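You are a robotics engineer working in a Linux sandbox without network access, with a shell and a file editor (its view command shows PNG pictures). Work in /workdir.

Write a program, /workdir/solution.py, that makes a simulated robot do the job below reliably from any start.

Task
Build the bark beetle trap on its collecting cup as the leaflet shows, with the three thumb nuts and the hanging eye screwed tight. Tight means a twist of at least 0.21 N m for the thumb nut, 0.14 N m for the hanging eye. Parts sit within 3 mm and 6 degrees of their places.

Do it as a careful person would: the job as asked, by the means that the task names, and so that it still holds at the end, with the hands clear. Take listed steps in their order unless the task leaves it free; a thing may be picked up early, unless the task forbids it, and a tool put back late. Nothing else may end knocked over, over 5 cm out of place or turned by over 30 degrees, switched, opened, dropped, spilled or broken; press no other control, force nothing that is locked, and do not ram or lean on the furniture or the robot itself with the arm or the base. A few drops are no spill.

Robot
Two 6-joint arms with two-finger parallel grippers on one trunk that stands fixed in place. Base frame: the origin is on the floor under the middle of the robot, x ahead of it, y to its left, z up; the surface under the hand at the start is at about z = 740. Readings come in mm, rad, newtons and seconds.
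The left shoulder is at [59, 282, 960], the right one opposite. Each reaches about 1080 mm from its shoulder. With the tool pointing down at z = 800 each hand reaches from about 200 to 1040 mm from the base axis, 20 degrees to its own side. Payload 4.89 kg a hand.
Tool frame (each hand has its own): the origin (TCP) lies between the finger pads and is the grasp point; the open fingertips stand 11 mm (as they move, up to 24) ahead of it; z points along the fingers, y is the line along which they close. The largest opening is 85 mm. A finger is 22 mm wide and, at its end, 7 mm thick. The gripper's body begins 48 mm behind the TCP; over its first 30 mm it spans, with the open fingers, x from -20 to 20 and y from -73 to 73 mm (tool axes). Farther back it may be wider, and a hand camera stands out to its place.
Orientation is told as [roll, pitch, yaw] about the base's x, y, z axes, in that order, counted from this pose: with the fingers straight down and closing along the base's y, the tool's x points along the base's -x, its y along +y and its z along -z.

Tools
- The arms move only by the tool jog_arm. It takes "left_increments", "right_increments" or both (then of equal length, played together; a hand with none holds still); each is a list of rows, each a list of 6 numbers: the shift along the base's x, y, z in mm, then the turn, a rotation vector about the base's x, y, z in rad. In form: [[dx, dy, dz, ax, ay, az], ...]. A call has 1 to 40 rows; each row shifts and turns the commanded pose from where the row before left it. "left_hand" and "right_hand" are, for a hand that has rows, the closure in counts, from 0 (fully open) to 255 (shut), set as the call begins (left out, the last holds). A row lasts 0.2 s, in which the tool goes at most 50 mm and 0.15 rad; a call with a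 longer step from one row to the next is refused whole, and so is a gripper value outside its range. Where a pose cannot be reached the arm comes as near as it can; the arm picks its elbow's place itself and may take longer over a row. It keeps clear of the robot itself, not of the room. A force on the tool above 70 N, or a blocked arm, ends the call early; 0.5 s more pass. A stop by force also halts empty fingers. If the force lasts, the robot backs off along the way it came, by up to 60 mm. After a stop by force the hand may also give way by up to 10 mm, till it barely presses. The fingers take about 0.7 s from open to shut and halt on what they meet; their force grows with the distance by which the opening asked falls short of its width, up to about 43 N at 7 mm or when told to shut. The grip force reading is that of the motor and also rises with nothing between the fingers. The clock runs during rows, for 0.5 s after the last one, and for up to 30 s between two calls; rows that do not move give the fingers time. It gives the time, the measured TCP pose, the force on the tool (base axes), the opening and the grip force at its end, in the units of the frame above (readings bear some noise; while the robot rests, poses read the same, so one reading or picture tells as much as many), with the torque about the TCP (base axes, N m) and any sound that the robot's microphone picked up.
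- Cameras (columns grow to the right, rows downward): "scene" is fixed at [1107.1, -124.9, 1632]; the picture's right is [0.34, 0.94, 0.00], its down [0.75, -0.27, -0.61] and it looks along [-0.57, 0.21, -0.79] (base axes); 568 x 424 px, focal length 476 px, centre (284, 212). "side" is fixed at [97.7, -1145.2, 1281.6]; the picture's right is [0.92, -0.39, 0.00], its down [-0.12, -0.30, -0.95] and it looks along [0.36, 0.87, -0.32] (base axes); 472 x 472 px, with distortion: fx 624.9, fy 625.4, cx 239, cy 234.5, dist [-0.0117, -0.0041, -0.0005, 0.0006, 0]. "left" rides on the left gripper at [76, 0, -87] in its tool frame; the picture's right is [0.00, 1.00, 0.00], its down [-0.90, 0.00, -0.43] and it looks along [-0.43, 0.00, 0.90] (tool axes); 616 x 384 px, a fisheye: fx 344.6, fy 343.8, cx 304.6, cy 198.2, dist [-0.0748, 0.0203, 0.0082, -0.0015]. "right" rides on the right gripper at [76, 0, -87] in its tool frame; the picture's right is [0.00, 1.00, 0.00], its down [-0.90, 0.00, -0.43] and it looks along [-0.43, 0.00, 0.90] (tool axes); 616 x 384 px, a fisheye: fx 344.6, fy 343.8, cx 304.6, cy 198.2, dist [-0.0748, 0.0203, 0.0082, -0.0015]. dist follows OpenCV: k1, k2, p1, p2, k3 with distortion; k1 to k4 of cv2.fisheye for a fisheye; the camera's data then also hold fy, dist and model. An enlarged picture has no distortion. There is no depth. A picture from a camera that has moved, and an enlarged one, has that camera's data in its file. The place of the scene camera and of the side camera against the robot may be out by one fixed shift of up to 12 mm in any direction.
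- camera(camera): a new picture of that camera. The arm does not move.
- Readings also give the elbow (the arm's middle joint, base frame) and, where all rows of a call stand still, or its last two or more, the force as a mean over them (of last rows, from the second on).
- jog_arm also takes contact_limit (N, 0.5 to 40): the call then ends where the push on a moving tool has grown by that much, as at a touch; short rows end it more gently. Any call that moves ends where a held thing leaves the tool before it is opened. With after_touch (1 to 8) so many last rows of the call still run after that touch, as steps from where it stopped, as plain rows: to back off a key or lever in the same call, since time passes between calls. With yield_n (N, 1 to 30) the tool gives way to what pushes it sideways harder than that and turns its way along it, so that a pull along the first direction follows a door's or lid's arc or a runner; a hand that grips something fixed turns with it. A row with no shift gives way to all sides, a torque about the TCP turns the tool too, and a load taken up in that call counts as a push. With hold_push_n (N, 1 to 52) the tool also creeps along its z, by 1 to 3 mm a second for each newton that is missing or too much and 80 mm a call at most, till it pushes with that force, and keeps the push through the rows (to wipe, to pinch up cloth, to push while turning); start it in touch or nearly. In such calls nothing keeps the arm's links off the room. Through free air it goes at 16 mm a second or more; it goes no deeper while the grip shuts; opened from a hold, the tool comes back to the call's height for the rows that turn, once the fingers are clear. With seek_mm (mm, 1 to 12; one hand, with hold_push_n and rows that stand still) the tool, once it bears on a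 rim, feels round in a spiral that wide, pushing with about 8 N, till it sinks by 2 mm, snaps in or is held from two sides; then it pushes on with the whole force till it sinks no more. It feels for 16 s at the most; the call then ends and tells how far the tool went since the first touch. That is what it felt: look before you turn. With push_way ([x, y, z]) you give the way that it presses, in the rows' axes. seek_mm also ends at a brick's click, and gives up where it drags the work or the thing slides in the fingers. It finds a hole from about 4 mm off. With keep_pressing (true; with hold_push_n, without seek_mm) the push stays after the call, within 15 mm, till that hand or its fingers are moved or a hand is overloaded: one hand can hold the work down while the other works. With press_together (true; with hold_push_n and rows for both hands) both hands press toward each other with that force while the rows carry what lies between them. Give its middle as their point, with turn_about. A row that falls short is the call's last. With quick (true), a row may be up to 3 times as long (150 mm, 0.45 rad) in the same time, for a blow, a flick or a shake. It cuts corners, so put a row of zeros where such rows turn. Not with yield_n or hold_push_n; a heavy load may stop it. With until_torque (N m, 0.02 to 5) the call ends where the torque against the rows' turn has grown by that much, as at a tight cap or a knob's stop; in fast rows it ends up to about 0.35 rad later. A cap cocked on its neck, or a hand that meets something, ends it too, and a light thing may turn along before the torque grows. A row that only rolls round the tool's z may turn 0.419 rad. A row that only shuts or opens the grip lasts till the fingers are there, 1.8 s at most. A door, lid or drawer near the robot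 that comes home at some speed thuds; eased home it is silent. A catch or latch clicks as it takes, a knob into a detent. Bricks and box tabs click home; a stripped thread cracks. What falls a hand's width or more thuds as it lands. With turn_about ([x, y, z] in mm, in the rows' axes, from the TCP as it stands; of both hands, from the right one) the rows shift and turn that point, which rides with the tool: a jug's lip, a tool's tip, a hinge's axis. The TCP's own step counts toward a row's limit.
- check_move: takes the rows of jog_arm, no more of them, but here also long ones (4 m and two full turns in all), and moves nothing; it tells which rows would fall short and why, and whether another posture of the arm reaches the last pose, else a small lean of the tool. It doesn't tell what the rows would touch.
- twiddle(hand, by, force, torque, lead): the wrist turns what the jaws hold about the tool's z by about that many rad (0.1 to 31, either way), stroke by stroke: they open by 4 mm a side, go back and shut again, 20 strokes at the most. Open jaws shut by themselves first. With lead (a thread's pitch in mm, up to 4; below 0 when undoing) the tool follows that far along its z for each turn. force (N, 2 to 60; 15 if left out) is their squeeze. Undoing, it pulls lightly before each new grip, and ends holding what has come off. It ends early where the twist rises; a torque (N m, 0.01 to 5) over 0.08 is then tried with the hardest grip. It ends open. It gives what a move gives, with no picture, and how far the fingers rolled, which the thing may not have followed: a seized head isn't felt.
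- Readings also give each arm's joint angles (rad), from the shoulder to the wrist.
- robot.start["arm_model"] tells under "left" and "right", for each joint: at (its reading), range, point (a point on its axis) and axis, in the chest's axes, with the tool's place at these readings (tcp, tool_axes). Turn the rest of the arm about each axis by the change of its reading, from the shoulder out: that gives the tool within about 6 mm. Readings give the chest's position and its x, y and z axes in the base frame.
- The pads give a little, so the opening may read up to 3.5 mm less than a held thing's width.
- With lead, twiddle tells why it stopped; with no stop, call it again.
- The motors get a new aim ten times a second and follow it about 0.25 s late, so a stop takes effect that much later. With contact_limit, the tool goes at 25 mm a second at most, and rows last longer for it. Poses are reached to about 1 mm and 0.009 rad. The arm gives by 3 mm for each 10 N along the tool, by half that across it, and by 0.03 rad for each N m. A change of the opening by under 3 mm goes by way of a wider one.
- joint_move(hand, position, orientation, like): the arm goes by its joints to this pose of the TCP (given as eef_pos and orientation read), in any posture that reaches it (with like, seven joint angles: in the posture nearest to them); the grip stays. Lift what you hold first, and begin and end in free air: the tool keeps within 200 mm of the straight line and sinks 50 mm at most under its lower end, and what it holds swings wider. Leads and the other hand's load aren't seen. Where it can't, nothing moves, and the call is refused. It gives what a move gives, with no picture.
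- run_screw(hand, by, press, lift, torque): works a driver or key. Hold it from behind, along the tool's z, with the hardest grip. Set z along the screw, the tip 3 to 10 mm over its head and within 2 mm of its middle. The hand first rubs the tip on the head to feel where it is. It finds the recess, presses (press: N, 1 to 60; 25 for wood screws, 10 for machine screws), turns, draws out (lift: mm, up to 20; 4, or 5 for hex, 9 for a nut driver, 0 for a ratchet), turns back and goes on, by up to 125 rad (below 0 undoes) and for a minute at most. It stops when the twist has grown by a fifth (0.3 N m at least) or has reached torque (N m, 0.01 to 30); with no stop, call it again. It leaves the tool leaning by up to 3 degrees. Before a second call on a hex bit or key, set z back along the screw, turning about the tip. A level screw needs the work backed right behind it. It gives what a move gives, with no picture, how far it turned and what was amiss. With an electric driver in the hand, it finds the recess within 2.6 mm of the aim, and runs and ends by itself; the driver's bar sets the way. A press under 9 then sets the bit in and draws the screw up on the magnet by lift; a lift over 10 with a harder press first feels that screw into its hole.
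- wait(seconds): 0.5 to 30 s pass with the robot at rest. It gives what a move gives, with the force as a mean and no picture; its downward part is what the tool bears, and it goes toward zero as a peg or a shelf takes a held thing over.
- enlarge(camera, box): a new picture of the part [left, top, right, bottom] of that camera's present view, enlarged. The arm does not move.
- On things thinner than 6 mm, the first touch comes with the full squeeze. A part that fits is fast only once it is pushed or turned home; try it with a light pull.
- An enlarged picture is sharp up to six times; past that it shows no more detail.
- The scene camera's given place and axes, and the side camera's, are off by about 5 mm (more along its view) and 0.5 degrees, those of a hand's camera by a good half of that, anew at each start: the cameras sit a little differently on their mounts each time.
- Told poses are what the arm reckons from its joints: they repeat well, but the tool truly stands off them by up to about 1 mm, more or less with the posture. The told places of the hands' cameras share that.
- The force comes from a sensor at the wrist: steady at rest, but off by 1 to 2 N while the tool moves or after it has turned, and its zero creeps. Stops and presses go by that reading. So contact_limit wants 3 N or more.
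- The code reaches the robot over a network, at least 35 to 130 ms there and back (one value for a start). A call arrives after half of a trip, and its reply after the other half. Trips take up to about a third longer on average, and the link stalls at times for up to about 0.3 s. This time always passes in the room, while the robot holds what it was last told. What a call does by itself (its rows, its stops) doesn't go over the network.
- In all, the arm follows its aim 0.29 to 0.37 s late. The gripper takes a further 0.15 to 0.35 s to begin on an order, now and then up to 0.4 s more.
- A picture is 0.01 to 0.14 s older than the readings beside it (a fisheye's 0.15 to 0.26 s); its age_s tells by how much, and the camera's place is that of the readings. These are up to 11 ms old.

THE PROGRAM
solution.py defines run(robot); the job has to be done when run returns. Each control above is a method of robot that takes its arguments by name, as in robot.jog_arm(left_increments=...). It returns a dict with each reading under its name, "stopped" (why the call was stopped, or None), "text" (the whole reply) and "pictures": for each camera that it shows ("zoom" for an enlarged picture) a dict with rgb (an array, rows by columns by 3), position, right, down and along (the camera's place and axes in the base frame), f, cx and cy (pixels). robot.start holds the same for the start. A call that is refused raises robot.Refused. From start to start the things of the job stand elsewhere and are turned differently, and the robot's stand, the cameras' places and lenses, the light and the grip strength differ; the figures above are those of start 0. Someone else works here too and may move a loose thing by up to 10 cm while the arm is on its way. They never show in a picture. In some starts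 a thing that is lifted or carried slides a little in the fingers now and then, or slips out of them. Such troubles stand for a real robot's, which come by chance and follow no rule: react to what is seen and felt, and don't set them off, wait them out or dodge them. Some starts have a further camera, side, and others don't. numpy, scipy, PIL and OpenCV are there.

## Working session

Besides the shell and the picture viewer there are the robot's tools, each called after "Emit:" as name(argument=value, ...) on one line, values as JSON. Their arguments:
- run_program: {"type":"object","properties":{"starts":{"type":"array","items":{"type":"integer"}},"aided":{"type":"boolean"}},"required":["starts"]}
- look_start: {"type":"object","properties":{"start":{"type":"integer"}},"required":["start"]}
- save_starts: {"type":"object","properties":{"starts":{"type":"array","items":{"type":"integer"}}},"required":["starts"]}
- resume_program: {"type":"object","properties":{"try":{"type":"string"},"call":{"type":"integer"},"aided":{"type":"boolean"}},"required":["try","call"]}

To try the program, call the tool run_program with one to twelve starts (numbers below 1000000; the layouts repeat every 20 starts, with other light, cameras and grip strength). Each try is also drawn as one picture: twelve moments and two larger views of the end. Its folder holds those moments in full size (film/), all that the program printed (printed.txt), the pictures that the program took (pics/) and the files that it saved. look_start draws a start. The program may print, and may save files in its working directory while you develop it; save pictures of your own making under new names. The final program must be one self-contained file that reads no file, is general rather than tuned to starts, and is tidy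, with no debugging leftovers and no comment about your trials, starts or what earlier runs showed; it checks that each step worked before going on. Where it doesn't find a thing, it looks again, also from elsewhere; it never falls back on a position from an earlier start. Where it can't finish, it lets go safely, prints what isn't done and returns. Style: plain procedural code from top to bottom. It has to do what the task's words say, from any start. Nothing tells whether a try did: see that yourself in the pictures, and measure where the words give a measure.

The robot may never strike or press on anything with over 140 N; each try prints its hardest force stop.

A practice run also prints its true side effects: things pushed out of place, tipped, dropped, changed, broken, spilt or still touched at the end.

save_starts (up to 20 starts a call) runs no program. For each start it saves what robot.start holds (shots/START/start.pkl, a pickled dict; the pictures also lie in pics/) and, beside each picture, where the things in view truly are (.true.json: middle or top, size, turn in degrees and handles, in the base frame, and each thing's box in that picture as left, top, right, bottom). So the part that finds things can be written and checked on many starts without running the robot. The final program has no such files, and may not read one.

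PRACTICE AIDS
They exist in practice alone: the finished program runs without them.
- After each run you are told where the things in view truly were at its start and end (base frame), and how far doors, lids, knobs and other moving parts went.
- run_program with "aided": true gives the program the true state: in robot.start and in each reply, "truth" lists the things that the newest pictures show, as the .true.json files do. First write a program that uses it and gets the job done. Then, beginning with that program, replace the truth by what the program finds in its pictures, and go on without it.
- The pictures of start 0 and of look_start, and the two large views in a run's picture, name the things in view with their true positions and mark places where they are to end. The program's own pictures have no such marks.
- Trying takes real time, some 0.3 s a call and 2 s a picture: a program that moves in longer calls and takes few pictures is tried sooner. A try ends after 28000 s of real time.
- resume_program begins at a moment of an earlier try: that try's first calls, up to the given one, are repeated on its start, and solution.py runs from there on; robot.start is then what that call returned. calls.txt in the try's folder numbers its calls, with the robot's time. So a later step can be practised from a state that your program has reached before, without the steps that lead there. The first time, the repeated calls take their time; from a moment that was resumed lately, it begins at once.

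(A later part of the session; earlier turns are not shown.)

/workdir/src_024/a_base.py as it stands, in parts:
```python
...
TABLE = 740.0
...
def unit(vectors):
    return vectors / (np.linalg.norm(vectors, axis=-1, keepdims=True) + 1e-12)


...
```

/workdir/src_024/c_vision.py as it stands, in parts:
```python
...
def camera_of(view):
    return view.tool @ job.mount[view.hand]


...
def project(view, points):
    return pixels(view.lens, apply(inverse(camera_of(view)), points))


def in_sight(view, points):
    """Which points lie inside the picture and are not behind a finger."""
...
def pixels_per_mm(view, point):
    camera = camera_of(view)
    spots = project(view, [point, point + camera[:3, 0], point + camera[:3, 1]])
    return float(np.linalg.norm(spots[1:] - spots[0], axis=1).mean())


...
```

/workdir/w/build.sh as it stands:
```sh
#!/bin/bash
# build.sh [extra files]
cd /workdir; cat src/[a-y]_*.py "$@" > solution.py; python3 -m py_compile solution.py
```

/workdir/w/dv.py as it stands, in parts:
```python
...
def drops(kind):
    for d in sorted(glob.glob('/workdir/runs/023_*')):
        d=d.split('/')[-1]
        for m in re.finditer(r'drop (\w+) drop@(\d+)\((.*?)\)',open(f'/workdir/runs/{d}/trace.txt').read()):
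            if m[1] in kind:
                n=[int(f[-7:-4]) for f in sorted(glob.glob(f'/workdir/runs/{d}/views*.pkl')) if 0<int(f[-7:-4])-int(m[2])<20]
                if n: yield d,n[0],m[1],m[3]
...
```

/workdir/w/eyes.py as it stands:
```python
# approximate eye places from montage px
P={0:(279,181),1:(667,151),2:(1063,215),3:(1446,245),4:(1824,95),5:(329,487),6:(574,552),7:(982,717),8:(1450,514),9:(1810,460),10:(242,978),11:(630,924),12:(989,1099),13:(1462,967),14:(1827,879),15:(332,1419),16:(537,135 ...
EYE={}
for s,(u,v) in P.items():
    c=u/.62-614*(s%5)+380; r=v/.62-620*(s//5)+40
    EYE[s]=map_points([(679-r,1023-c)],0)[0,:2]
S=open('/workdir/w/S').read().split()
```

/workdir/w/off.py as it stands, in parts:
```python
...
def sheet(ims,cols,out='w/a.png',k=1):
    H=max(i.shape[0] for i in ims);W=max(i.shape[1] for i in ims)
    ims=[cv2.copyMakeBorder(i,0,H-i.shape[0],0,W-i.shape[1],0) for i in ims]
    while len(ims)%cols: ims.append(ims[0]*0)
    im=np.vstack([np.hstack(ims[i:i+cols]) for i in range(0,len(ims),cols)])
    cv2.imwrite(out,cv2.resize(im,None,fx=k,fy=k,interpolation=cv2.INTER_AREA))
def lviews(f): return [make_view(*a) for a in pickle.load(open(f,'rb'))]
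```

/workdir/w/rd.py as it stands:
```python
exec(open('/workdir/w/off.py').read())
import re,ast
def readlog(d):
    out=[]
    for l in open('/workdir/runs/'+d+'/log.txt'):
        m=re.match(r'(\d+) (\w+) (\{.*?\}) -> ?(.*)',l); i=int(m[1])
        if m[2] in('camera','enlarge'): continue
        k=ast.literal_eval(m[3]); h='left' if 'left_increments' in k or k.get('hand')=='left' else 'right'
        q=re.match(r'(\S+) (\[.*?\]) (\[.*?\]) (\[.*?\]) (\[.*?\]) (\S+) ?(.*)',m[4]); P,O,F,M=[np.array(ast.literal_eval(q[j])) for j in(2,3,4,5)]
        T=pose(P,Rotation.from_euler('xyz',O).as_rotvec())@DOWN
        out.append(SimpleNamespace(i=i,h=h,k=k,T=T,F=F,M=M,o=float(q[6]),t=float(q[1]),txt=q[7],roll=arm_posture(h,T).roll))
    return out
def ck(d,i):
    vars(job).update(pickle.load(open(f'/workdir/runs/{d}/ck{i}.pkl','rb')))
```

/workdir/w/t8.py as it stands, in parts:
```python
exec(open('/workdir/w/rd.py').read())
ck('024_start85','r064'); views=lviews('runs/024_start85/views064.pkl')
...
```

```bash
tail -44 /tmp/bash_jobs.1000/2bf7ec60b5d5/stdout | sed 's/ cup.*hol [.0-9/]*//' ; cat /tmp/bash_jobs.1000/2bf7ec60b5d5/stderr | tail
```

```text
290944
12 65s sho .84/.31 lon .85 via .84/.65 nut .69/.39 eye .62/.43
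14 61s sho .67/.33 lon .68/.35 via .78/.44 nut .67/.35 eye .60/.30
15 60s sho .87 lon .82/.35 via .84/.46 nut .68/.40 eye .54/.35
16 61s sho .64/.33 lon .63L/.32 via .80/.41 nut .61/.35 eye .56/.39
17 60s sho .62L lon .77/.41 via .85/.62 nut .59/.32 eye .64/.40
6 61s sho .74 lon .81 via .70/.52 nut .69/.35 eye .65/.36
0 63s sho .81/.32 lon .87 via .90/.58 nut .69/.39 eye .53
2 64s sho .78/.37 lon .78/.35 via .77/.51 nut .68/.38 eye .66
4 59s sho .55/.44 lon .59 via .81/.48 nut .75/.33 eye .56/.37
1 61s sho .80/.36 lon .80/.35 via .76/.56 nut .64/.36 eye .64/.47
3 58s sho .82 lon .69/.30 via .84/.49 nut .59/.33 eye .58/.38
5 65s sho .63L lon .84 via .86/.44 nut .68/.47 eye .56/.33
7 65s sho .63 lon .78/.40 via .81/.58 nut .65/.36 eye .72/.36
8 61s sho .59/.45 lon .76 via .76/.43 nut .65/.30 eye .57/.31
9 59s sho .74 lon .80/.34 via .68/.38 nut .68/.35 eye .47/.39
10 66s sho .58/.38 lon .79/.31 via .70/.50 nut .65/.40 eye .64/.38
11 59s sho .81 lon .79/.39 via .78/.49 nut .67/.38 eye .49/.42
13 61s sho .78 lon .87/.33 via .84/.51 nut .71/.36 eye .66/.35
18 67s sho .80 lon .84/.36 via .85/.49 nut .66/.49 eye .56/.35
19 72s sho .83/.41 lon .85/.31 via .79/.51 nut .72/.37 eye .58/.38
1 67s sho .77/.34 lon .77 via .80/.51 nut .58/.34 eye .54/.36
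2 66s sho .77/.42 lon .73/.34 via .73/.44 nut .68/.36 eye .60/.43
3 63s sho .73/.34 lon .82/.37 via .82/.56 nut .69/.36 eye .60/.40
4 64s sho .69/.41 lon .84 via .80/.48 nut .73/.38 eye .56/.42
6 63s sho .84 lon .85 via .75/.62 nut .70 eye .62/.30
7 49s sho .87/.35 lon .87/.33 via .80/.63 nut .77/.42 eye .65/.37
9 37s sho .75 lon .83 via .75/.44 nut .70/.38 eye .50/.33
10 46s sho .73 lon .75/.36 via .80/.39 nut .64/.35 eye .57/.40
12 45s sho .84/.36 lon .67 via .84/.62 nut .59/.37 eye .62/.38
14 45s sho .67/.35 lon .76/.35 via .71/.36 nut .71/.32 eye .56/.33
15 65s sho .77/.37 lon .77 via .83/.52 nut .62/.43 eye .53/.35
18 45s sho .83 lon .83/.31 via .85/.55 nut .67/.47 eye .60/.42
1 42s sho .78/.45 lon .79/.37 via .76/.49 nut .62/.36 eye .59/.41
2 48s sho .73/.36 lon .80 via .84/.52 nut .78/.32 eye .67
4 49s sho .72/.43 lon .73 via .81/.53 nut .71/.39 eye .57/.44
5 41s sho .51L/.43 lon .65/.38 via .70/.50 nut .58/.49 eye .57/.36
8 63s sho .80/.37 lon .81/.35 via .80/.42 nut .71/.34 eye .60/.47
9 47s sho .79/.40 lon .81/.37 via .79/.51 nut .64/.40 eye .52/.35
13 38s sho .75/.31 lon .87 via .82/.56 nut .66/.33 eye .60 WRONG(642,-414)/.39
14 50s sho .71/.32 lon .86/.34 via .86/.41 nut .71/.33 eye .59/.34
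16 47s sho .86/.41 lon .60L/.30 via .78/.44 nut .59/.34 eye .58/.38
17 43s sho .56L lon .55/.37 via .84/.51 nut .62/.34 eye .61/.41
18 59s sho .77/.37 lon .79/.38 via .82/.48 nut .59/.50 eye .55/.33
```

```bash
cd /workdir && (python3 w/plan.py 0 1 2 3 4 5 6 7 8 9 > /tmp/p1 & python3 w/plan.py 10 11 12 13 14 15 16 17 18 19 > /tmp/p2; wait); cat /tmp/p1 /tmp/p2 | sed 's/ shL\?^76//g' | cut -c1-220; python3 w/mock.py 8 2>&1 | tail -3; cat w/drop.py
```

```text
0 16s si^16 fuL(1.4) sh~.15^76 fuL^24 sh^32 sh^32 sh^32 fuL ho vi loL[2.0] lo lo roL nu nu nu ey
1 15s si^16 fuL(1.4) fuL^24 sh^32 sh^32 sh^32 fuL ho vi~.15 lo lo lo roL nu nu nu~.15>(530,-230) nu ey[1.6]
2 13s sh>(740,-200) cuL[1.6](751,58)>(661,48) si^16 fuL(1.4) shL~.15^76 fuL^24 sh^32 sh^32 sh^32 fuL ho vi lo~.30 lo~.15 lo roL nu nu nu[4.0] ey
3 16s si^20 fuL(1.4) fuL^24 sh^32 sh^32 sh^32 fuL ho vi loL~.15[2.1] lo lo nu~.15>(370,30) roL nuL nu nu ey
4 14s shL>(570,140) sh>(810,-110) cuL[1.6](791,51)>(691,31) si^28 fuL(1.4) shL~.45^20 fuL^24 sh^32 sh^32 sh^32 fuL ho vi lo~.45 lo~.15 lo roL nu nu nu ey
5 19s si^28 fuL(1.4) shL~.15^76 fuL^24 sh^32 sh^32 sh~1.00 fuL ho vi loL~.30 lo lo nu~.30[1.5]>(520,-10) roL nuL nu nuL~.45>(520,-10) nu ey
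6 18s si^16 fuL(1.4) fuL^24 sh^32 sh^32 sh^32 fuL ho viL lo lo lo roL nu nu[1.3] nu ey
7 19s si^28 fuL(1.4) shL~.15^76 fuL^24 sh^32 sh^32 sh^32 fuL ho vi lo loL lo roL nu[1.6] nu nu ey
8 16s si^28 fuL(1.4) fuL^24 sh^32 sh^32 sh^32 fuL ho vi lo~.15[2.8] lo lo nu>(590,-150) roL nu nu[2.4] nu ey
9 17s cu[1.6](717,65)>(697,25) si^28 fuL(1.4) shL~.15^76 sh~.30^76 fuL^24 sh~.30[1.4]^32 sh^32 sh^32 fuL ho vi loL~.15 loL~.30 lo roL nu nu nu ey[5.0]
10 17s si^16 fuL(1.4) sh~.15^76 fuL^24 sh^32 sh^32 sh^32 fuL ho vi lo lo lo roL nu nu nu ey
11 16s si^16 fuL(1.4) fuL^24 sh^32 sh^32 sh^32 fuL ho vi loL~.30 loL lo roL nu nu nu ey
12 17s si^16 fuL(1.4) fuL^24 sh^32 sh^32 sh^32 fuL ho vi loL[1.8] lo lo nuL>(400,-60) roL nu nu nu ey
13 18s si^16 fuL(1.4) sh~.15^76 fuL^24 sh^32 sh^32 sh^32 fuL ho vi lo~.15 lo lo roL nu nu nu ey
14 16s cuL[1.6](649,71)>(639,71) si^16 fuL(1.4) sh~.15^76 fuL^24 shL~.30^32 sh^32 sh^32 fuL ho vi lo~.15 loL~.15 lo roL nu nu nu ey
15 22s si^24 fuL(1.4) fuL^24 sh^32 sh^32 sh^32 fuL ho vi lo loL lo roL nu nu nu ey
16 22s si^16 fuL(1.4) fuL^24 sh^32 sh^32 sh^32 fuL ho vi lo lo lo~.80 ey[1.8]>(340,60) roL nu nu nu eyL
17 17s si^28 fuL(1.4) fuL^24 sh^32 sh^32 sh~1.00 fuL ho vi lo~.15[1.5] lo lo roL nu nu nuL~.15[2.5]>(500,230) nuL ey
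18 17s cu[1.6](658,55)>(648,45) si^16 fuL(1.4) fuL^24 sh^32 sh^32 sh^32 fuL ho vi lo lo lo roL nu nu nu ey
19 15s si^16 fuL(1.4) fuL^24 sh^32 sh^32 sh^32 fuL ho viL lo lo lo roL nu nu nu ey
Fitted: hanging eye.
The trap is built.
8 calls 399 pics 120 t 800.5
_put,_pt=put,plan_transfer
D=SimpleNamespace(left=0,old=[],out=[])
def plan_transfer(part,*a):
    return SimpleNamespace(cost=np.inf) if any(o.kind==part.kind and apart(o.frame,part.frame)<6 for o in D.old) else _pt(part,*a)
_sa=shift_aside
def shift_aside(part,onward):
    new=[p for p in job.parts if p.kind==part.kind and not any(apart(o.frame,p.frame)<6 for o in D.old)]
    return _sa(new[0] if D.old and new else part,onward)
_grasp=grasp
def grasp(plan):
    _grasp(plan); D.out.append(f'g{lean_of(plan.part.frame):.2f}')
def put(seat):
    p=job.held; h=p.hand
    if not D.left:
        if p.kind=='funnel': return _put(seat)
        free_hands(); return p
    rise(h); ok=measure_hold(p)
    D.left-=1; D.old=[o for o in job.parts if o.kind==p.kind]
    tilt=RNG.uniform(.3,.7)*(D.left%2==0); a=RNG.uniform(0,6.28); share=RNG.choice([0,0,.35]); z=TRAVEL_Z-RNG.uniform(0,170)*(share==0)
    t=stepped(at_height(job.aim[h],TRAVEL_Z),np.r_[share*(job.cup.frame-job.aim[h])[:2,3],0,tilt*np.cos(a),tilt*np.sin(a),0])
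    t=within_reach(h,t)
    while z<TRAVEL_Z and clearance(h,at_height(t,z),60,obstacles())<40: z+=20
    travel(h,at_height(t,z)); D.out.append(f'drop@{job.robot.n}(z{z-TABLE:.0f},t{tilt:.1f},s{share})'); print('drop',p.kind,D.out[-1])
    release(); raise Setback('X')
_p2=print
def print(*a,**k):
    if 'file' not in k and a[0].startswith('Setback'):
        if 'X' not in a[0]: D.out.append(f'<{job.robot.n} {a[0][13:60]}>')
        a=('s'+a[0],)
    _p2(*a,**k)
def run(robot):
    global RNG
    begin(robot); RNG=np.random.default_rng(int(robot.start['pictures']['scene']['rgb'].sum()))
    persist(take_stock); look_for(COUNT)
    c=job.cup.frame.copy(); persist(bring_cup_near); _print('cup',step_between(c,job.cup.frame),*D.out)
    for kind,n in (('funnel',3),('eye',2),('nut',2),(RNG.choice(['vial','long','short']),1),(RNG.choice(['sieve','holder','roof']),1)):
        D.left,D.old,D.out=n,[],[]; seat=next(s for k,s in _steps() if k==kind); checkpoint(kind)
        for i in range(n+3):
            try:
                free_hands(); p=fetch(kind,seat); D.out.append('OK')
                if kind=='funnel':
                    job.fitted.append(p); c=job.cup.frame.copy(); a=RNG.uniform(0,6.28); set_cup(stepped(c,np.array([95*np.cos(a),95*np.sin(a),0,0,0,.4])))
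                    try: find_trap('right'); D.out.append(str(step_between(c,job.cup.frame)))
                    except Setback: D.out.append('trap lost'); set_cup(c); job.parts.append(job.cup)
                break
            except (Setback,robot.Refused) as e:
                print(f'Setback: {e}')
                if 'to be seen' in str(e): break
        _print(kind,*D.out)
    persist(withdraw)
```

```bash
cd /workdir && bash w/build.sh w/spy.py w/full.py w/drop.py && python3 -c "import solution"; du -sh runs; df -h . | tail -1
```

```text
15G	runs
/dev/vda        252G   17G   65G  21% /
```

Emit:
run_program(starts=[100,103,105,106,107,110,111,112,115,119])

```text
start 100: the program ran to its end; ended at 947 s after 457 calls; force stops 0; side effects: trap eye was dropped, not set down; trap nut2 was dropped, not set down; trap roof was dropped, not set down; picture: runs/025_start100/film.png
truly, at the start (base frame, mm): collecting cup middle [593.0, 102.0, 868.0], turned -85.0 degrees; trap funnel middle [469.0, 496.0, 772.0], turned -59.0 degrees; trap funnel middle [434.0, 286.0, 772.0], turned -1.0 degrees; trap funnel middle [642.0, 316.0, 772.0], turned -59.0 degrees; short spacer middle [373.0, -271.0, 760.0], turned -12.0 degrees; short spacer middle [533.0, -344.0, 760.0], turned -145.0 degrees; short spacer middle [700.0, -222.0, 760.0], turned 40.0 degrees; short spacer middle [718.0, 90.0, 760.0], turned -171.0 degrees; short spacer middle [385.0, -212.0, 760.0], turned -143.0 degrees; short spacer middle [697.0, -42.0, 760.0], turned 12.0 degrees; long spacer middle [650.0, -125.0, 769.0], turned 139.0 degrees; long spacer middle [471.0, 138.0, 765.0], turned -16.0 degrees; long spacer middle [651.0, -43.0, 769.0], turned 111.0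 degrees; drain sieve middle [457.0, -243.0, 756.0], turned -90.0 degrees; lure holder middle [480.0, -93.0, 755.0], turned -90.0 degrees; lure vial middle [442.0, -347.0, 760.0], turned -11.0 degrees
truly, at the end (base frame, mm): collecting cup middle [593.0, 102.0, 868.0], turned -85.0 degrees; trap funnel middle [469.0, 496.0, 772.0], turned -59.0 degrees; trap funnel middle [434.0, 286.0, 772.0], turned -1.0 degrees; trap funnel middle [587.0, 105.0, 812.0], turned -85.0 degrees; short spacer middle [373.0, -271.0, 760.0], turned -12.0 degrees; short spacer middle [533.0, -344.0, 760.0], turned -145.0 degrees; short spacer middle [688.0, -274.0, 747.0], turned 8.0 degrees; short spacer middle [372.0, 120.0, 760.0], turned 82.0 degrees; short spacer middle [385.0, -212.0, 760.0], turned -143.0 degrees; short spacer middle [697.0, -42.0, 760.0], turned 12.0 degrees; long spacer middle [655.0, -122.0, 769.0], turned 137.0 degrees; long spacer middle [471.0, 138.0, 765.0], turned -16.0 degrees; long spacer middle [658.0, -41.0, 769.0], turned 110.0 degrees; drain sieve middle [460.0, -237.0, 756.0], turned -91.0 degrees; lure holder middle [486.0, -87.0, 755.0], turned -91.0 degrees; lure vial middle [442.0, -347.0, 760.0], turned -11.0 degrees
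cup [0. 0. 0. 0. 0. 0.]
funnel g0.00 drop@75(z345,t0.6,s0.35) g0.81 drop@132(z345,t0.0,s0.35) g0.46 drop@190(z209,t0.4,s0.0) g0.36 OK [ 0.3   2.04 -0.47  0.   -0.    0.  ]
eye g0.00 drop@281(z345,t0.0,s0.35) OK
nut g0.01 drop@297(z345,t0.0,s0.35) g0.04 g0.01 drop@336(z345,t0.4,s0.35) g0.01 OK
short g0.00 drop@372(z345,t0.4,s0.0) g1.57 g1.57 OK
roof g0.00 drop@428(z261,t0.4,s0.0) g0.00 OK

start 103: the program ran to its end; ended at 1351 s after 674 calls; force stops 0; side effects: trap funnel1 on the floor; trap long0 is still touched; trap nut1 was dropped, not set down; trap eye was dropped, not set down; trap roof was dropped, not set down; picture: runs/025_start103/film.png
truly, at the start (base frame, mm): collecting cup middle [548.0, 10.0, 868.0], turned -91.0 degrees; trap funnel middle [467.0, 395.0, 772.0], turned -62.0 degrees; trap funnel middle [414.0, 185.0, 772.0], turned 101.0 degrees; trap funnel middle [630.0, 205.0, 772.0], turned -62.0 degrees; short spacer middle [356.0, -289.0, 760.0], turned 84.0 degrees; short spacer middle [702.0, -397.0, 760.0], turned 54.0 degrees; short spacer middle [524.0, -445.0, 760.0], turned 111.0 degrees; short spacer middle [689.0, -49.0, 760.0], turned -145.0 degrees; short spacer middle [563.0, -451.0, 760.0], turned -18.0 degrees; short spacer middle [689.0, -190.0, 760.0], turned -153.0 degrees; long spacer middle [438.0, 37.0, 765.0], turned -143.0 degrees; long spacer middle [604.0, -462.0, 765.0], turned -122.0 degrees; long spacer middle [392.0, -438.0, 765.0], turned 179.0 degrees; drain sieve middle [457.0, -343.0, 756.0], turned -90.0 degrees; lure holder middle [481.0, -193.0, 755.0], turned -90.0 degrees; lure vial middle [482.0, -440.0, 760.0], turned 58.0 degrees
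truly, at the end (base frame, mm): collecting cup middle [549.0, 9.0, 868.0], turned -91.0 degrees; trap funnel middle [412.0, 444.0, 772.0], turned -8.0 degrees; trap funnel middle [64.0, 419.0, 39.0], turned 4.0 degrees; trap funnel middle [621.0, 220.0, 778.0], turned -64.0 degrees; short spacer middle [356.0, -289.0, 760.0], turned 84.0 degrees; short spacer middle [702.0, -397.0, 760.0], turned 54.0 degrees; short spacer middle [524.0, -445.0, 760.0], turned 111.0 degrees; short spacer middle [689.0, -49.0, 760.0], turned -145.0 degrees; short spacer middle [563.0, -451.0, 760.0], turned -18.0 degrees; short spacer middle [689.0, -190.0, 760.0], turned -153.0 degrees; long spacer middle [63.0, -88.0, 147.0], turned 138.0 degrees; long spacer middle [604.0, -462.0, 765.0], turned -122.0 degrees; long spacer middle [370.0, 52.0, 765.0], turned 158.0 degrees; drain sieve middle [457.0, -342.0, 756.0], turned -90.0 degrees; lure holder middle [481.0, -191.0, 755.0], turned -90.0 degrees; lure vial middle [482.0, -440.0, 760.0], turned 58.0 degrees
cup [0. 0. 0. 0. 0. 0.]
funnel g0.00 drop@75(z287,t0.7,s0.0) g0.78 drop@134(z257,t0.0,s0.0) <181 her hand can take the funnel from where it is> <227 her hand can take the funnel from where it is> <276 funnel is not where it was> <323 her hand can take the funnel from where it is>
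eye g0.00 drop@334(z266,t0.0,s0.0) g1.77 g0.01 drop@373(z345,t0.6,s0.35) <423 hanging eye is not where it was> g1.79 <455 hand met something beside the hanging eye> <463 hand met something beside the hanging eye>
nut g0.01 drop@476(z301,t0.0,s0.0) g0.01 drop@499(z345,t0.4,s0.35) g0.00 g0.01 OK
long g0.00 drop@591(z345,t0.3,s0.35) g1.57 g1.58 OK
roof g0.00 drop@646(z345,t0.3,s0.35) g0.11 OK

start 105: the program ran to its end; ended at 1578 s after 835 calls; force stops 0; side effects: trap funnel2 on the floor; trap short2 on the floor; trap nut1 on the floor; trap eye on the floor; trap sieve was dropped, not set down; trap nut1 was dropped, not set down; picture: runs/025_start105/film.png
truly, at the start (base frame, mm): collecting cup middle [681.0, -19.0, 868.0], turned 3.0 degrees; trap funnel middle [634.0, 405.0, 772.0], turned -65.0 degrees; trap funnel middle [620.0, 233.0, 772.0], turned -65.0 degrees; trap funnel middle [788.0, 209.0, 772.0], turned -65.0 degrees; short spacer middle [811.0, 11.0, 760.0], turned -154.0 degrees; short spacer middle [710.0, -301.0, 764.0], turned 119.0 degrees; short spacer middle [535.0, 45.0, 760.0], turned -26.0 degrees; short spacer middle [516.0, -169.0, 760.0], turned -110.0 degrees; short spacer middle [859.0, -376.0, 760.0], turned -37.0 degrees; short spacer middle [518.0, -345.0, 747.0], turned 87.0 degrees; long spacer middle [513.0, -227.0, 765.0], turned -45.0 degrees; long spacer middle [885.0, 49.0, 765.0], turned 58.0 degrees; long spacer middle [692.0, -433.0, 765.0], turned 166.0 degrees; drain sieve middle [607.0, -343.0, 756.0], turned -90.0 degrees; lure holder middle [631.0, -193.0, 755.0], turned -90.0 degrees; lure vial middle [535.0, -73.0, 760.0], turned -87.0 degrees
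truly, at the end (base frame, mm): collecting cup middle [681.0, -19.0, 868.0], turned 3.0 degrees; trap funnel middle [635.0, 408.0, 772.0], turned -65.0 degrees; trap funnel middle [619.0, 238.0, 772.0], turned -56.0 degrees; trap funnel middle [376.0, 256.0, 28.0], turned 28.0 degrees; short spacer middle [811.0, 11.0, 760.0], turned -154.0 degrees; short spacer middle [710.0, -301.0, 764.0], turned 119.0 degrees; short spacer middle [261.0, 73.0, 20.0], turned 105.0 degrees; short spacer middle [516.0, -169.0, 760.0], turned -110.0 degrees; short spacer middle [859.0, -376.0, 760.0], turned -37.0 degrees; short spacer middle [518.0, -345.0, 747.0], turned 87.0 degrees; long spacer middle [513.0, -227.0, 765.0], turned -45.0 degrees; long spacer middle [586.0, 103.0, 765.0], turned 50.0 degrees; long spacer middle [692.0, -433.0, 765.0], turned 166.0 degrees; drain sieve middle [618.0, -299.0, 756.0], turned -86.0 degrees; lure holder middle [631.0, -193.0, 755.0], turned -90.0 degrees; lure vial middle [515.0, -99.0, 750.0], turned -37.0 degrees
cup [0. 0. 0. 0. 0. 0.]
funnel g0.00 drop@74(z345,t0.4,s0.35) g0.70 drop@134(z317,t0.0,s0.0) <183 her hand can take the funnel from where it is> <230 her hand can take the funnel from where it is> <277 her hand can take the funnel from where it is> <324 her hand can take the funnel from where it is>
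eye g0.00 drop@335(z213,t0.0,s0.0) g0.00 drop@357(z272,t0.4,s0.0) <404 anging eye is to be seen>
nut g0.00 drop@415(z307,t0.0,s0.0) g0.01 drop@439(z228,t0.6,s0.0) <488 her hand can take the thumb nut from where it i> <535 her hand can take the thumb nut from where it i> <582 her hand can take the thumb nut from where it i>
long g0.00 drop@594(z188,t0.5,s0.0) g1.57 g1.57 OK
sieve <697 hand met something beside the drain sieve> g0.00 drop@757(z259,t0.7,s0.0) g0.00 OK

start 106: the program ran to its end; ended at 1602 s after 875 calls; force stops 0; side effects: trap long2 on the floor; trap eye was dropped, not set down; trap sieve was dropped, not set down; trap nut2 was dropped, not set down; picture: runs/025_start106/film.png
truly, at the start (base frame, mm): collecting cup middle [583.0, 49.0, 868.0], turned -76.0 degrees; trap funnel middle [490.0, 460.0, 772.0], turned -59.0 degrees; trap funnel middle [442.0, 276.0, 772.0], turned 5.0 degrees; trap funnel middle [715.0, 245.0, 772.0], turned -7.0 degrees; short spacer middle [708.0, -66.0, 760.0], turned -47.0 degrees; short spacer middle [710.0, -123.0, 760.0], turned 175.0 degrees; short spacer middle [694.0, -11.0, 760.0], turned -5.0 degrees; short spacer middle [583.0, -269.0, 764.0], turned -36.0 degrees; short spacer middle [656.0, -182.0, 764.0], turned -108.0 degrees; short spacer middle [618.0, -75.0, 764.0], turned 100.0 degrees; long spacer middle [601.0, -337.0, 769.0], turned -143.0 degrees; long spacer middle [702.0, -356.0, 765.0], turned -81.0 degrees; long spacer middle [383.0, -119.0, 765.0], turned -12.0 degrees; drain sieve middle [442.0, -287.0, 756.0], turned -81.0 degrees; lure holder middle [481.0, -143.0, 755.0], turned -90.0 degrees; lure vial middle [420.0, 78.0, 760.0], turned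 -28.0 degrees
truly, at the end (base frame, mm): collecting cup middle [583.0, 49.0, 868.0], turned -76.0 degrees; trap funnel middle [490.0, 460.0, 772.0], turned -59.0 degrees; trap funnel middle [442.0, 276.0, 772.0], turned 5.0 degrees; trap funnel middle [816.0, 323.0, 768.0], turned -131.0 degrees; short spacer middle [708.0, -62.0, 760.0], turned -48.0 degrees; short spacer middle [701.0, -90.0, 747.0], turned 160.0 degrees; short spacer middle [694.0, -11.0, 760.0], turned -5.0 degrees; short spacer middle [587.0, -273.0, 764.0], turned -37.0 degrees; short spacer middle [661.0, -183.0, 764.0], turned -121.0 degrees; short spacer middle [625.0, -79.0, 764.0], turned 99.0 degrees; long spacer middle [604.0, -341.0, 769.0], turned -144.0 degrees; long spacer middle [702.0, -356.0, 765.0], turned -81.0 degrees; long spacer middle [507.0, -10.0, 7.0], turned 117.0 degrees; drain sieve middle [449.0, -93.0, 757.0], turned 103.0 degrees; lure holder middle [496.0, -140.0, 755.0], turned -101.0 degrees; lure vial middle [381.0, 2.0, 750.0], turned -27.0 degrees
cup [0. 0. 0. 0. 0. 0.]
funnel g0.00 drop@111(z345,t0.4,s0.35) <157 her hand can take the funnel from where it is> <203 her hand can take the funnel from where it is> <249 her hand can take the funnel from where it is> <295 her hand can take the funnel from where it is> <341 her hand can take the funnel from where it is>
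eye g0.00 drop@352(z202,t0.0,s0.0) <368 hanging eye is not where it was> <383 hanging eye is not where it was> <402 hand met something beside the hanging eye> <406 hanging eye is not where it was>
nut g0.01 drop@418(z181,t0.0,s0.0) g0.01 drop@442(z321,t0.6,s0.0) <462 hand met something beside the thumb nut> g0.01 <471 right arm did not get where it was sent (stoppe> <487 thumb nut needs another grip>
vial g0.02 drop@500(z340,t0.5,s0.0) <550 lure vial is not where it was> <564 lure vial is not where it was> <613 lure vial is not where it was>
sieve g0.00 drop@673(z281,t0.6,s0.0) <731 drain sieve is not where it was> <782 drain sieve is not where it was> <873 rain sieve is to be seen>

start 107: the program ran to its end; ended at 1301 s after 666 calls; force stops 0; side effects: trap nut1 was dropped, not set down; trap roof was dropped, not set down; trap eye was dropped, not set down; picture: runs/025_start107/film.png
truly, at the start (base frame, mm): collecting cup middle [531.0, 17.0, 868.0], turned -15.0 degrees; trap funnel middle [471.0, 401.0, 772.0], turned -60.0 degrees; trap funnel middle [403.0, 206.0, 772.0], turned 165.0 degrees; trap funnel middle [667.0, 211.0, 772.0], turned 93.0 degrees; short spacer middle [626.0, -203.0, 764.0], turned 85.0 degrees; short spacer middle [694.0, -246.0, 760.0], turned -130.0 degrees; short spacer middle [669.0, 7.0, 760.0], turned -9.0 degrees; short spacer middle [539.0, -454.0, 760.0], turned -25.0 degrees; short spacer middle [603.0, -289.0, 764.0], turned -95.0 degrees; short spacer middle [578.0, -417.0, 760.0], turned 64.0 degrees; long spacer middle [732.0, 88.0, 765.0], turned -169.0 degrees; long spacer middle [374.0, -396.0, 765.0], turned 70.0 degrees; long spacer middle [635.0, -92.0, 765.0], turned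 114.0 degrees; drain sieve middle [457.0, -343.0, 756.0], turned -90.0 degrees; lure holder middle [481.0, -193.0, 755.0], turned -90.0 degrees; lure vial middle [677.0, -463.0, 760.0], turned -113.0 degrees
truly, at the end (base frame, mm): collecting cup middle [531.0, 17.0, 868.0], turned -15.0 degrees; trap funnel middle [444.0, 388.0, 772.0], turned -52.0 degrees; trap funnel middle [372.0, 30.0, 768.0], turned 123.0 degrees; trap funnel middle [665.0, 176.0, 773.0], turned 109.0 degrees; short spacer middle [626.0, -203.0, 764.0], turned 85.0 degrees; short spacer middle [694.0, -246.0, 760.0], turned -130.0 degrees; short spacer middle [669.0, 7.0, 760.0], turned -9.0 degrees; short spacer middle [539.0, -454.0, 760.0], turned -25.0 degrees; short spacer middle [603.0, -289.0, 764.0], turned -95.0 degrees; short spacer middle [578.0, -417.0, 760.0], turned 64.0 degrees; long spacer middle [732.0, 88.0, 765.0], turned -169.0 degrees; long spacer middle [374.0, -396.0, 765.0], turned 70.0 degrees; long spacer middle [635.0, -92.0, 765.0], turned 114.0 degrees; drain sieve middle [457.0, -343.0, 756.0], turned -90.0 degrees; lure holder middle [481.0, -193.0, 755.0], turned -90.0 degrees; lure vial middle [721.0, -210.0, 750.0], turned 63.0 degrees
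cup [0. 0. 0. 0. 0. 0.]
funnel g0.00 drop@73(z345,t0.3,s0.35) <119 her hand can take the funnel from where it is> <165 her hand can take the funnel from where it is> <211 her hand can take the funnel from where it is> <257 her hand can take the funnel from where it is> <303 her hand can take the funnel from where it is>
eye g0.00 drop@314(z322,t0.0,s0.0) g0.01 drop@337(z345,t0.4,s0.35) <388 hanging eye is not where it was> <438 hanging eye is not where it was> <488 hanging eye is not where it was>
nut g0.00 drop@500(z244,t0.0,s0.0) g0.01 drop@523(z345,t0.5,s0.35) g0.01 OK
vial g0.02 drop@561(z287,t0.5,s0.0) g0.01 OK
roof <593 roof is not where it was> g0.01 <613 left arm did not get where it was sent (stopped> g0.00 drop@637(z194,t0.3,s0.0) g0.05 OK

start 110: the program ran to its end; ended at 1540 s after 843 calls; force stops 0; side effects: trap short3 on the floor; trap nut0 on the floor; trap nut0 was dropped, not set down; trap eye was dropped, not set down; picture: runs/025_start110/film.png
truly, at the start (base frame, mm): collecting cup middle [641.0, 10.0, 868.0], turned -89.0 degrees; trap funnel middle [476.0, 424.0, 772.0], turned -78.0 degrees; trap funnel middle [536.0, 220.0, 772.0], turned -52.0 degrees; trap funnel middle [721.0, 208.0, 772.0], turned 97.0 degrees; short spacer middle [576.0, -268.0, 764.0], turned 152.0 degrees; short spacer middle [495.0, -35.0, 760.0], turned 123.0 degrees; short spacer middle [763.0, 4.0, 760.0], turned -50.0 degrees; short spacer middle [539.0, 49.0, 760.0], turned 150.0 degrees; short spacer middle [737.0, -183.0, 760.0], turned 64.0 degrees; short spacer middle [411.0, -220.0, 760.0], turned 64.0 degrees; long spacer middle [753.0, -77.0, 765.0], turned -179.0 degrees; long spacer middle [477.0, -446.0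, 765.0], turned 40.0 degrees; long spacer middle [759.0, -449.0, 765.0], turned 151.0 degrees; drain sieve middle [507.0, -343.0, 756.0], turned -90.0 degrees; lure holder middle [530.0, -193.0, 755.0], turned -90.0 degrees; lure vial middle [426.0, -164.0, 760.0], turned -129.0 degrees
truly, at the end (base frame, mm): collecting cup middle [641.0, 10.0, 868.0], turned -89.0 degrees; trap funnel middle [476.0, 424.0, 772.0], turned -78.0 degrees; trap funnel middle [601.0, 402.0, 781.0], turned 61.0 degrees; trap funnel middle [721.0, 208.0, 772.0], turned 97.0 degrees; short spacer middle [576.0, -268.0, 764.0], turned 152.0 degrees; short spacer middle [495.0, -35.0, 760.0], turned 123.0 degrees; short spacer middle [763.0, 4.0, 760.0], turned -50.0 degrees; short spacer middle [548.0, 27.0, 7.0], turned -151.0 degrees; short spacer middle [737.0, -183.0, 760.0], turned 64.0 degrees; short spacer middle [411.0, -220.0, 760.0], turned 64.0 degrees; long spacer middle [753.0, -77.0, 765.0], turned -179.0 degrees; long spacer middle [477.0, -446.0, 765.0], turned 40.0 degrees; long spacer middle [759.0, -449.0, 765.0], turned 151.0 degrees; drain sieve middle [507.0, -343.0, 756.0], turned -90.0 degrees; lure holder middle [522.0, -196.0, 755.0], turned -89.0 degrees; lure vial middle [426.0, -164.0, 760.0], turned -129.0 degrees
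cup [0. 0. 0. 0. 0. 0.]
funnel g0.00 drop@75(z310,t0.7,s0.0) <122 her hand can take the funnel from where it is> <168 her hand can take the funnel from where it is> <214 her hand can take the funnel from where it is> <260 her hand can take the funnel from where it is> <306 her hand can take the funnel from where it is>
eye g0.00 drop@316(z345,t0.0,s0.35) g0.00 drop@339(z298,t0.6,s0.0) <391 hanging eye is not where it was> <405 hanging eye is not where it was> <454 hanging eye is not where it was>
nut g0.01 drop@467(z336,t0.0,s0.0) g0.01 drop@491(z220,t0.4,s0.0) <543 thumb nut is not where it was> <591 her hand can take the thumb nut from where it i> <638 her hand can take the thumb nut from where it i>
short g0.00 drop@650(z321,t0.4,s0.0) <700 short spacer is not where it was> <750 short spacer is not where it was> <802 short spacer is not where it was>
holder g0.00 drop@814(z240,t0.4,s0.0) g0.00 OK

start 111: the program ran to its end; ended at 1591 s after 798 calls; force stops 0; side effects: trap nut1 on the floor; trap eye was dropped, not set down; trap nut1 was dropped, not set down; picture: runs/025_start111/film.png
truly, at the start (base frame, mm): collecting cup middle [524.0, -18.0, 868.0], turned -178.0 degrees; trap funnel middle [474.0, 451.0, 772.0], turned 25.0 degrees; trap funnel middle [532.0, 226.0, 772.0], turned -60.0 degrees; trap funnel middle [702.0, 216.0, 772.0], turned -60.0 degrees; short spacer middle [421.0, -120.0, 760.0], turned 69.0 degrees; short spacer middle [604.0, -417.0, 760.0], turned 33.0 degrees; short spacer middle [434.0, -294.0, 760.0], turned -23.0 degrees; short spacer middle [714.0, -326.0, 764.0], turned -126.0 degrees; short spacer middle [713.0, -158.0, 764.0], turned -41.0 degrees; short spacer middle [641.0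, -154.0, 764.0], turned -16.0 degrees; long spacer middle [490.0, 80.0, 765.0], turned 70.0 degrees; long spacer middle [714.0, 64.0, 765.0], turned -132.0 degrees; long spacer middle [490.0, -441.0, 765.0], turned -1.0 degrees; drain sieve middle [507.0, -343.0, 756.0], turned -90.0 degrees; lure holder middle [529.0, -184.0, 755.0], turned -5.0 degrees; lure vial middle [756.0, -92.0, 760.0], turned 131.0 degrees
truly, at the end (base frame, mm): collecting cup middle [524.0, -18.0, 868.0], turned -178.0 degrees; trap funnel middle [513.0, 3.0, 806.0], turned 62.0 degrees; trap funnel middle [597.0, 417.0, 782.0], turned 155.0 degrees; trap funnel middle [702.0, 216.0, 772.0], turned -60.0 degrees; short spacer middle [567.0, 152.0, 764.0], turned 126.0 degrees; short spacer middle [604.0, -417.0, 760.0], turned 33.0 degrees; short spacer middle [434.0, -294.0, 760.0], turned -23.0 degrees; short spacer middle [714.0, -326.0, 764.0], turned -127.0 degrees; short spacer middle [713.0, -158.0, 764.0], turned -41.0 degrees; short spacer middle [641.0, -154.0, 764.0], turned -16.0 degrees; long spacer middle [490.0, 80.0, 765.0], turned 70.0 degrees; long spacer middle [714.0, 64.0, 765.0], turned -132.0 degrees; long spacer middle [490.0, -441.0, 765.0], turned -1.0 degrees; drain sieve middle [507.0, -343.0, 756.0], turned -90.0 degrees; lure holder middle [549.0, -102.0, 764.0], turned -18.0 degrees; lure vial middle [756.0, -92.0, 760.0], turned 131.0 degrees
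cup [0. 0. 0. 0. 0. 0.]
funnel g0.00 drop@76(z300,t0.6,s0.0) g0.81 drop@137(z181,t0.0,s0.0) <186 her hand can take the funnel from where it is> g0.51 drop@244(z175,t0.6,s0.0) g0.78 OK [-0.96  0.12 -0.1  -0.   -0.   -0.01]
eye g0.00 drop@337(z197,t0.0,s0.0) <387 hanging eye is not where it was> <436 hanging eye is not where it was> <486 hanging eye is not where it was> <536 hanging eye is not where it was>
nut g0.01 drop@549(z298,t0.0,s0.0) g0.00 drop@573(z315,t0.3,s0.0) <625 thumb nut is not where it was> <675 thumb nut is not where it was> <723 her hand can take the thumb nut from where it i>
short g0.00 drop@734(z265,t0.6,s0.0) g1.57 OK
holder g0.00 drop@772(z345,t0.5,s0.35) g0.11 OK

start 112: the program ran to its end; ended at 1543 s after 820 calls; force stops 0; side effects: trap nut1 was dropped, not set down; trap eye was dropped, not set down; trap sieve was dropped, not set down; picture: runs/025_start112/film.png
truly, at the start (base frame, mm): collecting cup middle [573.0, 14.0, 868.0], turned -88.0 degrees; trap funnel middle [416.0, 438.0, 772.0], turned 44.0 degrees; trap funnel middle [480.0, 222.0, 772.0], turned -58.0 degrees; trap funnel middle [741.0, 75.0, 768.0], turned -82.0 degrees; short spacer middle [708.0, -332.0, 760.0], turned 124.0 degrees; short spacer middle [375.0, -33.0, 760.0], turned 131.0 degrees; short spacer middle [699.0, -116.0, 760.0], turned -86.0 degrees; short spacer middle [578.0, -133.0, 764.0], turned 127.0 degrees; short spacer middle [533.0, -457.0, 760.0], turned 109.0 degrees; short spacer middle [592.0, -170.0, 764.0], turned 125.0 degrees; long spacer middle [642.0, -118.0, 769.0], turned -100.0 degrees; long spacer middle [457.0, 45.0, 765.0], turned 30.0 degrees; long spacer middle [449.0, -416.0, 765.0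], turned -63.0 degrees; drain sieve middle [457.0, -343.0, 756.0], turned -90.0 degrees; lure holder middle [481.0, -193.0, 755.0], turned -90.0 degrees; lure vial middle [709.0, -163.0, 760.0], turned -175.0 degrees
truly, at the end (base frame, mm): collecting cup middle [573.0, 14.0, 868.0], turned -89.0 degrees; trap funnel middle [416.0, 438.0, 772.0], turned 44.0 degrees; trap funnel middle [480.0, 222.0, 772.0], turned -58.0 degrees; trap funnel middle [569.0, 14.0, 806.0], turned -89.0 degrees; short spacer middle [708.0, -332.0, 760.0], turned 124.0 degrees; short spacer middle [375.0, -33.0, 760.0], turned 131.0 degrees; short spacer middle [699.0, -116.0, 760.0], turned -86.0 degrees; short spacer middle [627.0, 157.0, 764.0], turned 52.0 degrees; short spacer middle [533.0, -457.0, 760.0], turned 109.0 degrees; short spacer middle [592.0, -170.0, 764.0], turned 125.0 degrees; long spacer middle [642.0, -118.0, 769.0], turned -100.0 degrees; long spacer middle [457.0, 45.0, 765.0], turned 30.0 degrees; long spacer middle [449.0, -416.0, 765.0], turned -63.0 degrees; drain sieve middle [458.0, -355.0, 756.0], turned 178.0 degrees; lure holder middle [481.0, -193.0, 755.0], turned -90.0 degrees; lure vial middle [709.0, -163.0, 760.0], turned -175.0 degrees
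cup [0. 0. 0. 0. 0. 0.]
funnel g0.00 drop@74(z243,t0.6,s0.0) g0.80 drop@132(z345,t0.0,s0.35) <179 her hand can take the funnel from where it is> g0.78 drop@237(z309,t0.6,s0.0) g0.81 <302 funnel is not where it was> g0.19 OK [ 1.75  0.34 -0.34  0.   -0.    0.  ]
eye g0.00 drop@391(z342,t0.0,s0.0) g0.00 drop@414(z345,t0.4,s0.35) g1.76 g0.01 OK
nut g0.01 drop@467(z312,t0.0,s0.0) <514 her hand can take the thumb nut from where it i> <561 her hand can take the thumb nut from where it i> <611 thumb nut is not where it was> <658 her hand can take the thumb nut from where it i>
short g0.00 drop@668(z345,t0.6,s0.35) g1.57 OK
sieve g0.00 drop@748(z319,t0.3,s0.0) g0.00 OK

start 115: the program ran to its end; ended at 1217 s after 643 calls; force stops 0; side effects: trap long2 on the floor; trap roof was dropped, not set down; trap nut1 was dropped, not set down; trap eye was dropped, not set down; picture: runs/025_start115/film.png
truly, at the start (base frame, mm): collecting cup middle [529.0, 31.0, 868.0], turned 21.0 degrees; trap funnel middle [483.0, 429.0, 772.0], turned -53.0 degrees; trap funnel middle [503.0, 257.0, 772.0], turned -53.0 degrees; trap funnel middle [673.0, 268.0, 772.0], turned -53.0 degrees; short spacer middle [708.0, -105.0, 760.0], turned -142.0 degrees; short spacer middle [667.0, -467.0, 760.0], turned -31.0 degrees; short spacer middle [561.0, -454.0, 760.0], turned 165.0 degrees; short spacer middle [708.0, 8.0, 760.0], turned 13.0 degrees; short spacer middle [367.0, -162.0, 760.0], turned 68.0 degrees; short spacer middle [708.0, -194.0, 760.0], turned 49.0 degrees; long spacer middle [392.0, 10.0, 765.0], turned -162.0 degrees; long spacer middle [597.0, -454.0, 765.0], turned -177.0 degrees; long spacer middle [374.0, 78.0, 765.0], turned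 -6.0 degrees; drain sieve middle [457.0, -343.0, 756.0], turned -90.0 degrees; lure holder middle [481.0, -193.0, 755.0], turned -90.0 degrees; lure vial middle [367.0, -351.0, 760.0], turned -74.0 degrees
truly, at the end (base frame, mm): collecting cup middle [529.0, 31.0, 868.0], turned 21.0 degrees; trap funnel middle [481.0, 431.0, 772.0], turned -43.0 degrees; trap funnel middle [530.0, 27.0, 806.0], turned 21.0 degrees; trap funnel middle [673.0, 268.0, 772.0], turned -53.0 degrees; short spacer middle [708.0, -105.0, 760.0], turned -142.0 degrees; short spacer middle [667.0, -467.0, 760.0], turned -31.0 degrees; short spacer middle [566.0, -450.0, 760.0], turned 165.0 degrees; short spacer middle [708.0, 8.0, 760.0], turned 13.0 degrees; short spacer middle [367.0, -162.0, 760.0], turned 68.0 degrees; short spacer middle [708.0, -194.0, 760.0], turned 49.0 degrees; long spacer middle [392.0, 10.0, 765.0], turned -162.0 degrees; long spacer middle [597.0, -454.0, 765.0], turned -177.0 degrees; long spacer middle [191.0, -61.0, 7.0], turned 37.0 degrees; drain sieve middle [457.0, -342.0, 756.0], turned -90.0 degrees; lure holder middle [481.0, -193.0, 755.0], turned -90.0 degrees; lure vial middle [367.0, -351.0, 760.0], turned -74.0 degrees
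cup [0. 0. 0. 0. 0. 0.]
funnel g0.01 drop@76(z185,t0.6,s0.0) g0.01 drop@98(z274,t0.0,s0.0) g0.81 drop@156(z345,t0.4,s0.35) g0.79 OK [-1.11 -0.08 -0.38  0.    0.    0.  ]
eye g0.01 drop@245(z254,t0.0,s0.0) g0.01 drop@268(z211,t0.5,s0.0) <319 hanging eye is not where it was> <369 hanging eye is not where it was> <416 anging eye is to be seen>
nut g0.01 drop@427(z231,t0.0,s0.0) g0.00 drop@451(z237,t0.5,s0.0) <467 thumb nut is not where it was> <482 thumb nut is not where it was> g0.01 OK
short <553 short spacer is not where it was> <568 short spacer is not where it was> <584 short spacer is not where it was> <599 short spacer is not where it was>
roof g0.00 drop@614(z341,t0.4,s0.0) g0.00 OK

start 119: the program ran to its end; ended at 1409 s after 713 calls; force stops 0; side effects: trap nut2 on the floor; trap nut2 was dropped, not set down; trap eye was dropped, not set down; picture: runs/025_start119/film.png
truly, at the start (base frame, mm): collecting cup middle [637.0, 16.0, 868.0], turned -92.0 degrees; trap funnel middle [498.0, 456.0, 772.0], turned -64.0 degrees; trap funnel middle [531.0, 229.0, 772.0], turned -63.0 degrees; trap funnel middle [701.0, 210.0, 772.0], turned -63.0 degrees; short spacer middle [412.0, -217.0, 760.0], turned 37.0 degrees; short spacer middle [448.0, 13.0, 760.0], turned 82.0 degrees; short spacer middle [745.0, -440.0, 760.0], turned -144.0 degrees; short spacer middle [628.0, -92.0, 760.0], turned 86.0 degrees; short spacer middle [578.0, -372.0, 764.0], turned -127.0 degrees; short spacer middle [483.0, -419.0, 760.0], turned 3.0 degrees; long spacer middle [588.0, -415.0, 765.0], turned 92.0 degrees; long spacer middle [737.0, -31.0, 765.0], turned -129.0 degrees; long spacer middle [653.0, -358.0, 769.0], turned 47.0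 degrees; drain sieve middle [507.0, -343.0, 756.0], turned -90.0 degrees; lure holder middle [531.0, -193.0, 755.0], turned -90.0 degrees; lure vial middle [461.0, 67.0, 760.0], turned -71.0 degrees
truly, at the end (base frame, mm): collecting cup middle [637.0, 16.0, 868.0], turned -92.0 degrees; trap funnel middle [498.0, 456.0, 772.0], turned -64.0 degrees; trap funnel middle [531.0, 229.0, 772.0], turned -63.0 degrees; trap funnel middle [704.0, 397.0, 783.0], turned 71.0 degrees; short spacer middle [412.0, -217.0, 760.0], turned 37.0 degrees; short spacer middle [448.0, 13.0, 760.0], turned 82.0 degrees; short spacer middle [745.0, -440.0, 760.0], turned -144.0 degrees; short spacer middle [658.0, -150.0, 764.0], turned 109.0 degrees; short spacer middle [578.0, -371.0, 764.0], turned -127.0 degrees; short spacer middle [483.0, -419.0, 760.0], turned 3.0 degrees; long spacer middle [588.0, -415.0, 765.0], turned 92.0 degrees; long spacer middle [737.0, -31.0, 765.0], turned -129.0 degrees; long spacer middle [653.0, -357.0, 769.0], turned 48.0 degrees; drain sieve middle [507.0, -343.0, 756.0], turned -90.0 degrees; lure holder middle [567.0, -164.0, 758.0], turned -90.0 degrees; lure vial middle [461.0, 67.0, 760.0], turned -71.0 degrees
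cup [0. 0. 0. 0. 0. 0.]
funnel g0.00 drop@76(z199,t0.3,s0.0) <123 her hand can take the funnel from where it is> <169 her hand can take the funnel from where it is> <215 her hand can take the funnel from where it is> <261 her hand can take the funnel from where it is> <307 her hand can take the funnel from where it is>
eye g0.01 drop@318(z271,t0.0,s0.0) g0.01 drop@342(z289,t0.5,s0.0) <358 hanging eye is not where it was> <409 hanging eye is not where it was> OK
nut g0.01 drop@425(z345,t0.0,s0.35) g0.01 drop@447(z345,t0.6,s0.35) <494 her hand can take the thumb nut from where it i> <541 her hand can take the thumb nut from where it i> <591 thumb nut is not where it was>
short g0.00 drop@603(z342,t0.5,s0.0) g1.58 g1.57 OK
holder <657 fingers did not shut on the lure holder> <661 lure holder is not where it was> g0.00 drop@684(z192,t0.4,s0.0) g0.07 OK
```

```bash
cd /workdir && for s in 106 107 110 119; do grep -E 'found|drop' runs/025_start$s/trace.txt | sed -n '3,6p' | grep -oE '^(drop.*)|funnel[^ ]*|call [0-9]+' | tr '\n' ' '; echo; done; cat > w/tv.py <<'E'
exec(open('/workdir/w/rd.py').read())
# usage: dir:views:x:y:r ...
ims=[]
for a in sys.argv[2:]:
    d,n,x,y,r=a.split(':'); d=glob.glob('runs/*'+d)[-1][5:]
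    f=[f for f in sorted(glob.glob(f'runs/{d}/views*.pkl')) if int(f[-7:-4])>=int(n)][0]
    ck(d,'r'+f[-7:-4]); views=lviews(f); m=np.array([float(x),float(y),TABLE+15]); r=float(r)
    V=[v for v in sorted(views,key=lambda v:-unit(camera_of(v)[:3,3]-m)[2]**5*v.lens['f']**1.5) if in_sight(v,m+.6*r*np.array([(1,0,0),(-1,0,0),(0,1,0),(0,-1,0)])).all()]
    for v in (V*2)[:1]:
        c=project(v,m)[0]; q=int(r*pixels_per_mm(v,m)); N=260
        im=cv2.resize(cv2.getRectSubPix(v.rgb[...,::-1].copy(),(2*q,2*q),tuple(c)),(N,N),interpolation=cv2.INTER_CUBIC)
        cv2.putText(im,a,(2,12),0,.4,(0,0,255)); ims.append(im)
sheet(ims,int(sys.argv[1]))
E
python3 w/tv.py 4 106:150:816:323:110 107:110:372:30:110 110:115:601:402:110 119:115:704:397:110
```

```text
funnel(479,452)0.72 funnel(442,264)0.72 funnel(712,232)0.54 call 100 call 100 drop funnel drop@111(z345,t0.4,s0.35) call 111 call 121 
drop funnel drop@73(z345,t0.3,s0.35) call 73 call 83 funnel(462,396)0.77 funnel(680,213)0.55 call 119 call 119 
drop funnel drop@75(z310,t0.7,s0.0) call 75 call 86 funnel(463,421)0.59 funnel(733,210)0.58 call 122 call 122 
drop funnel drop@76(z199,t0.3,s0.0) call 76 call 87 funnel(488,450)0.73 funnel(520,223)0.63 call 123 call 123 
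```

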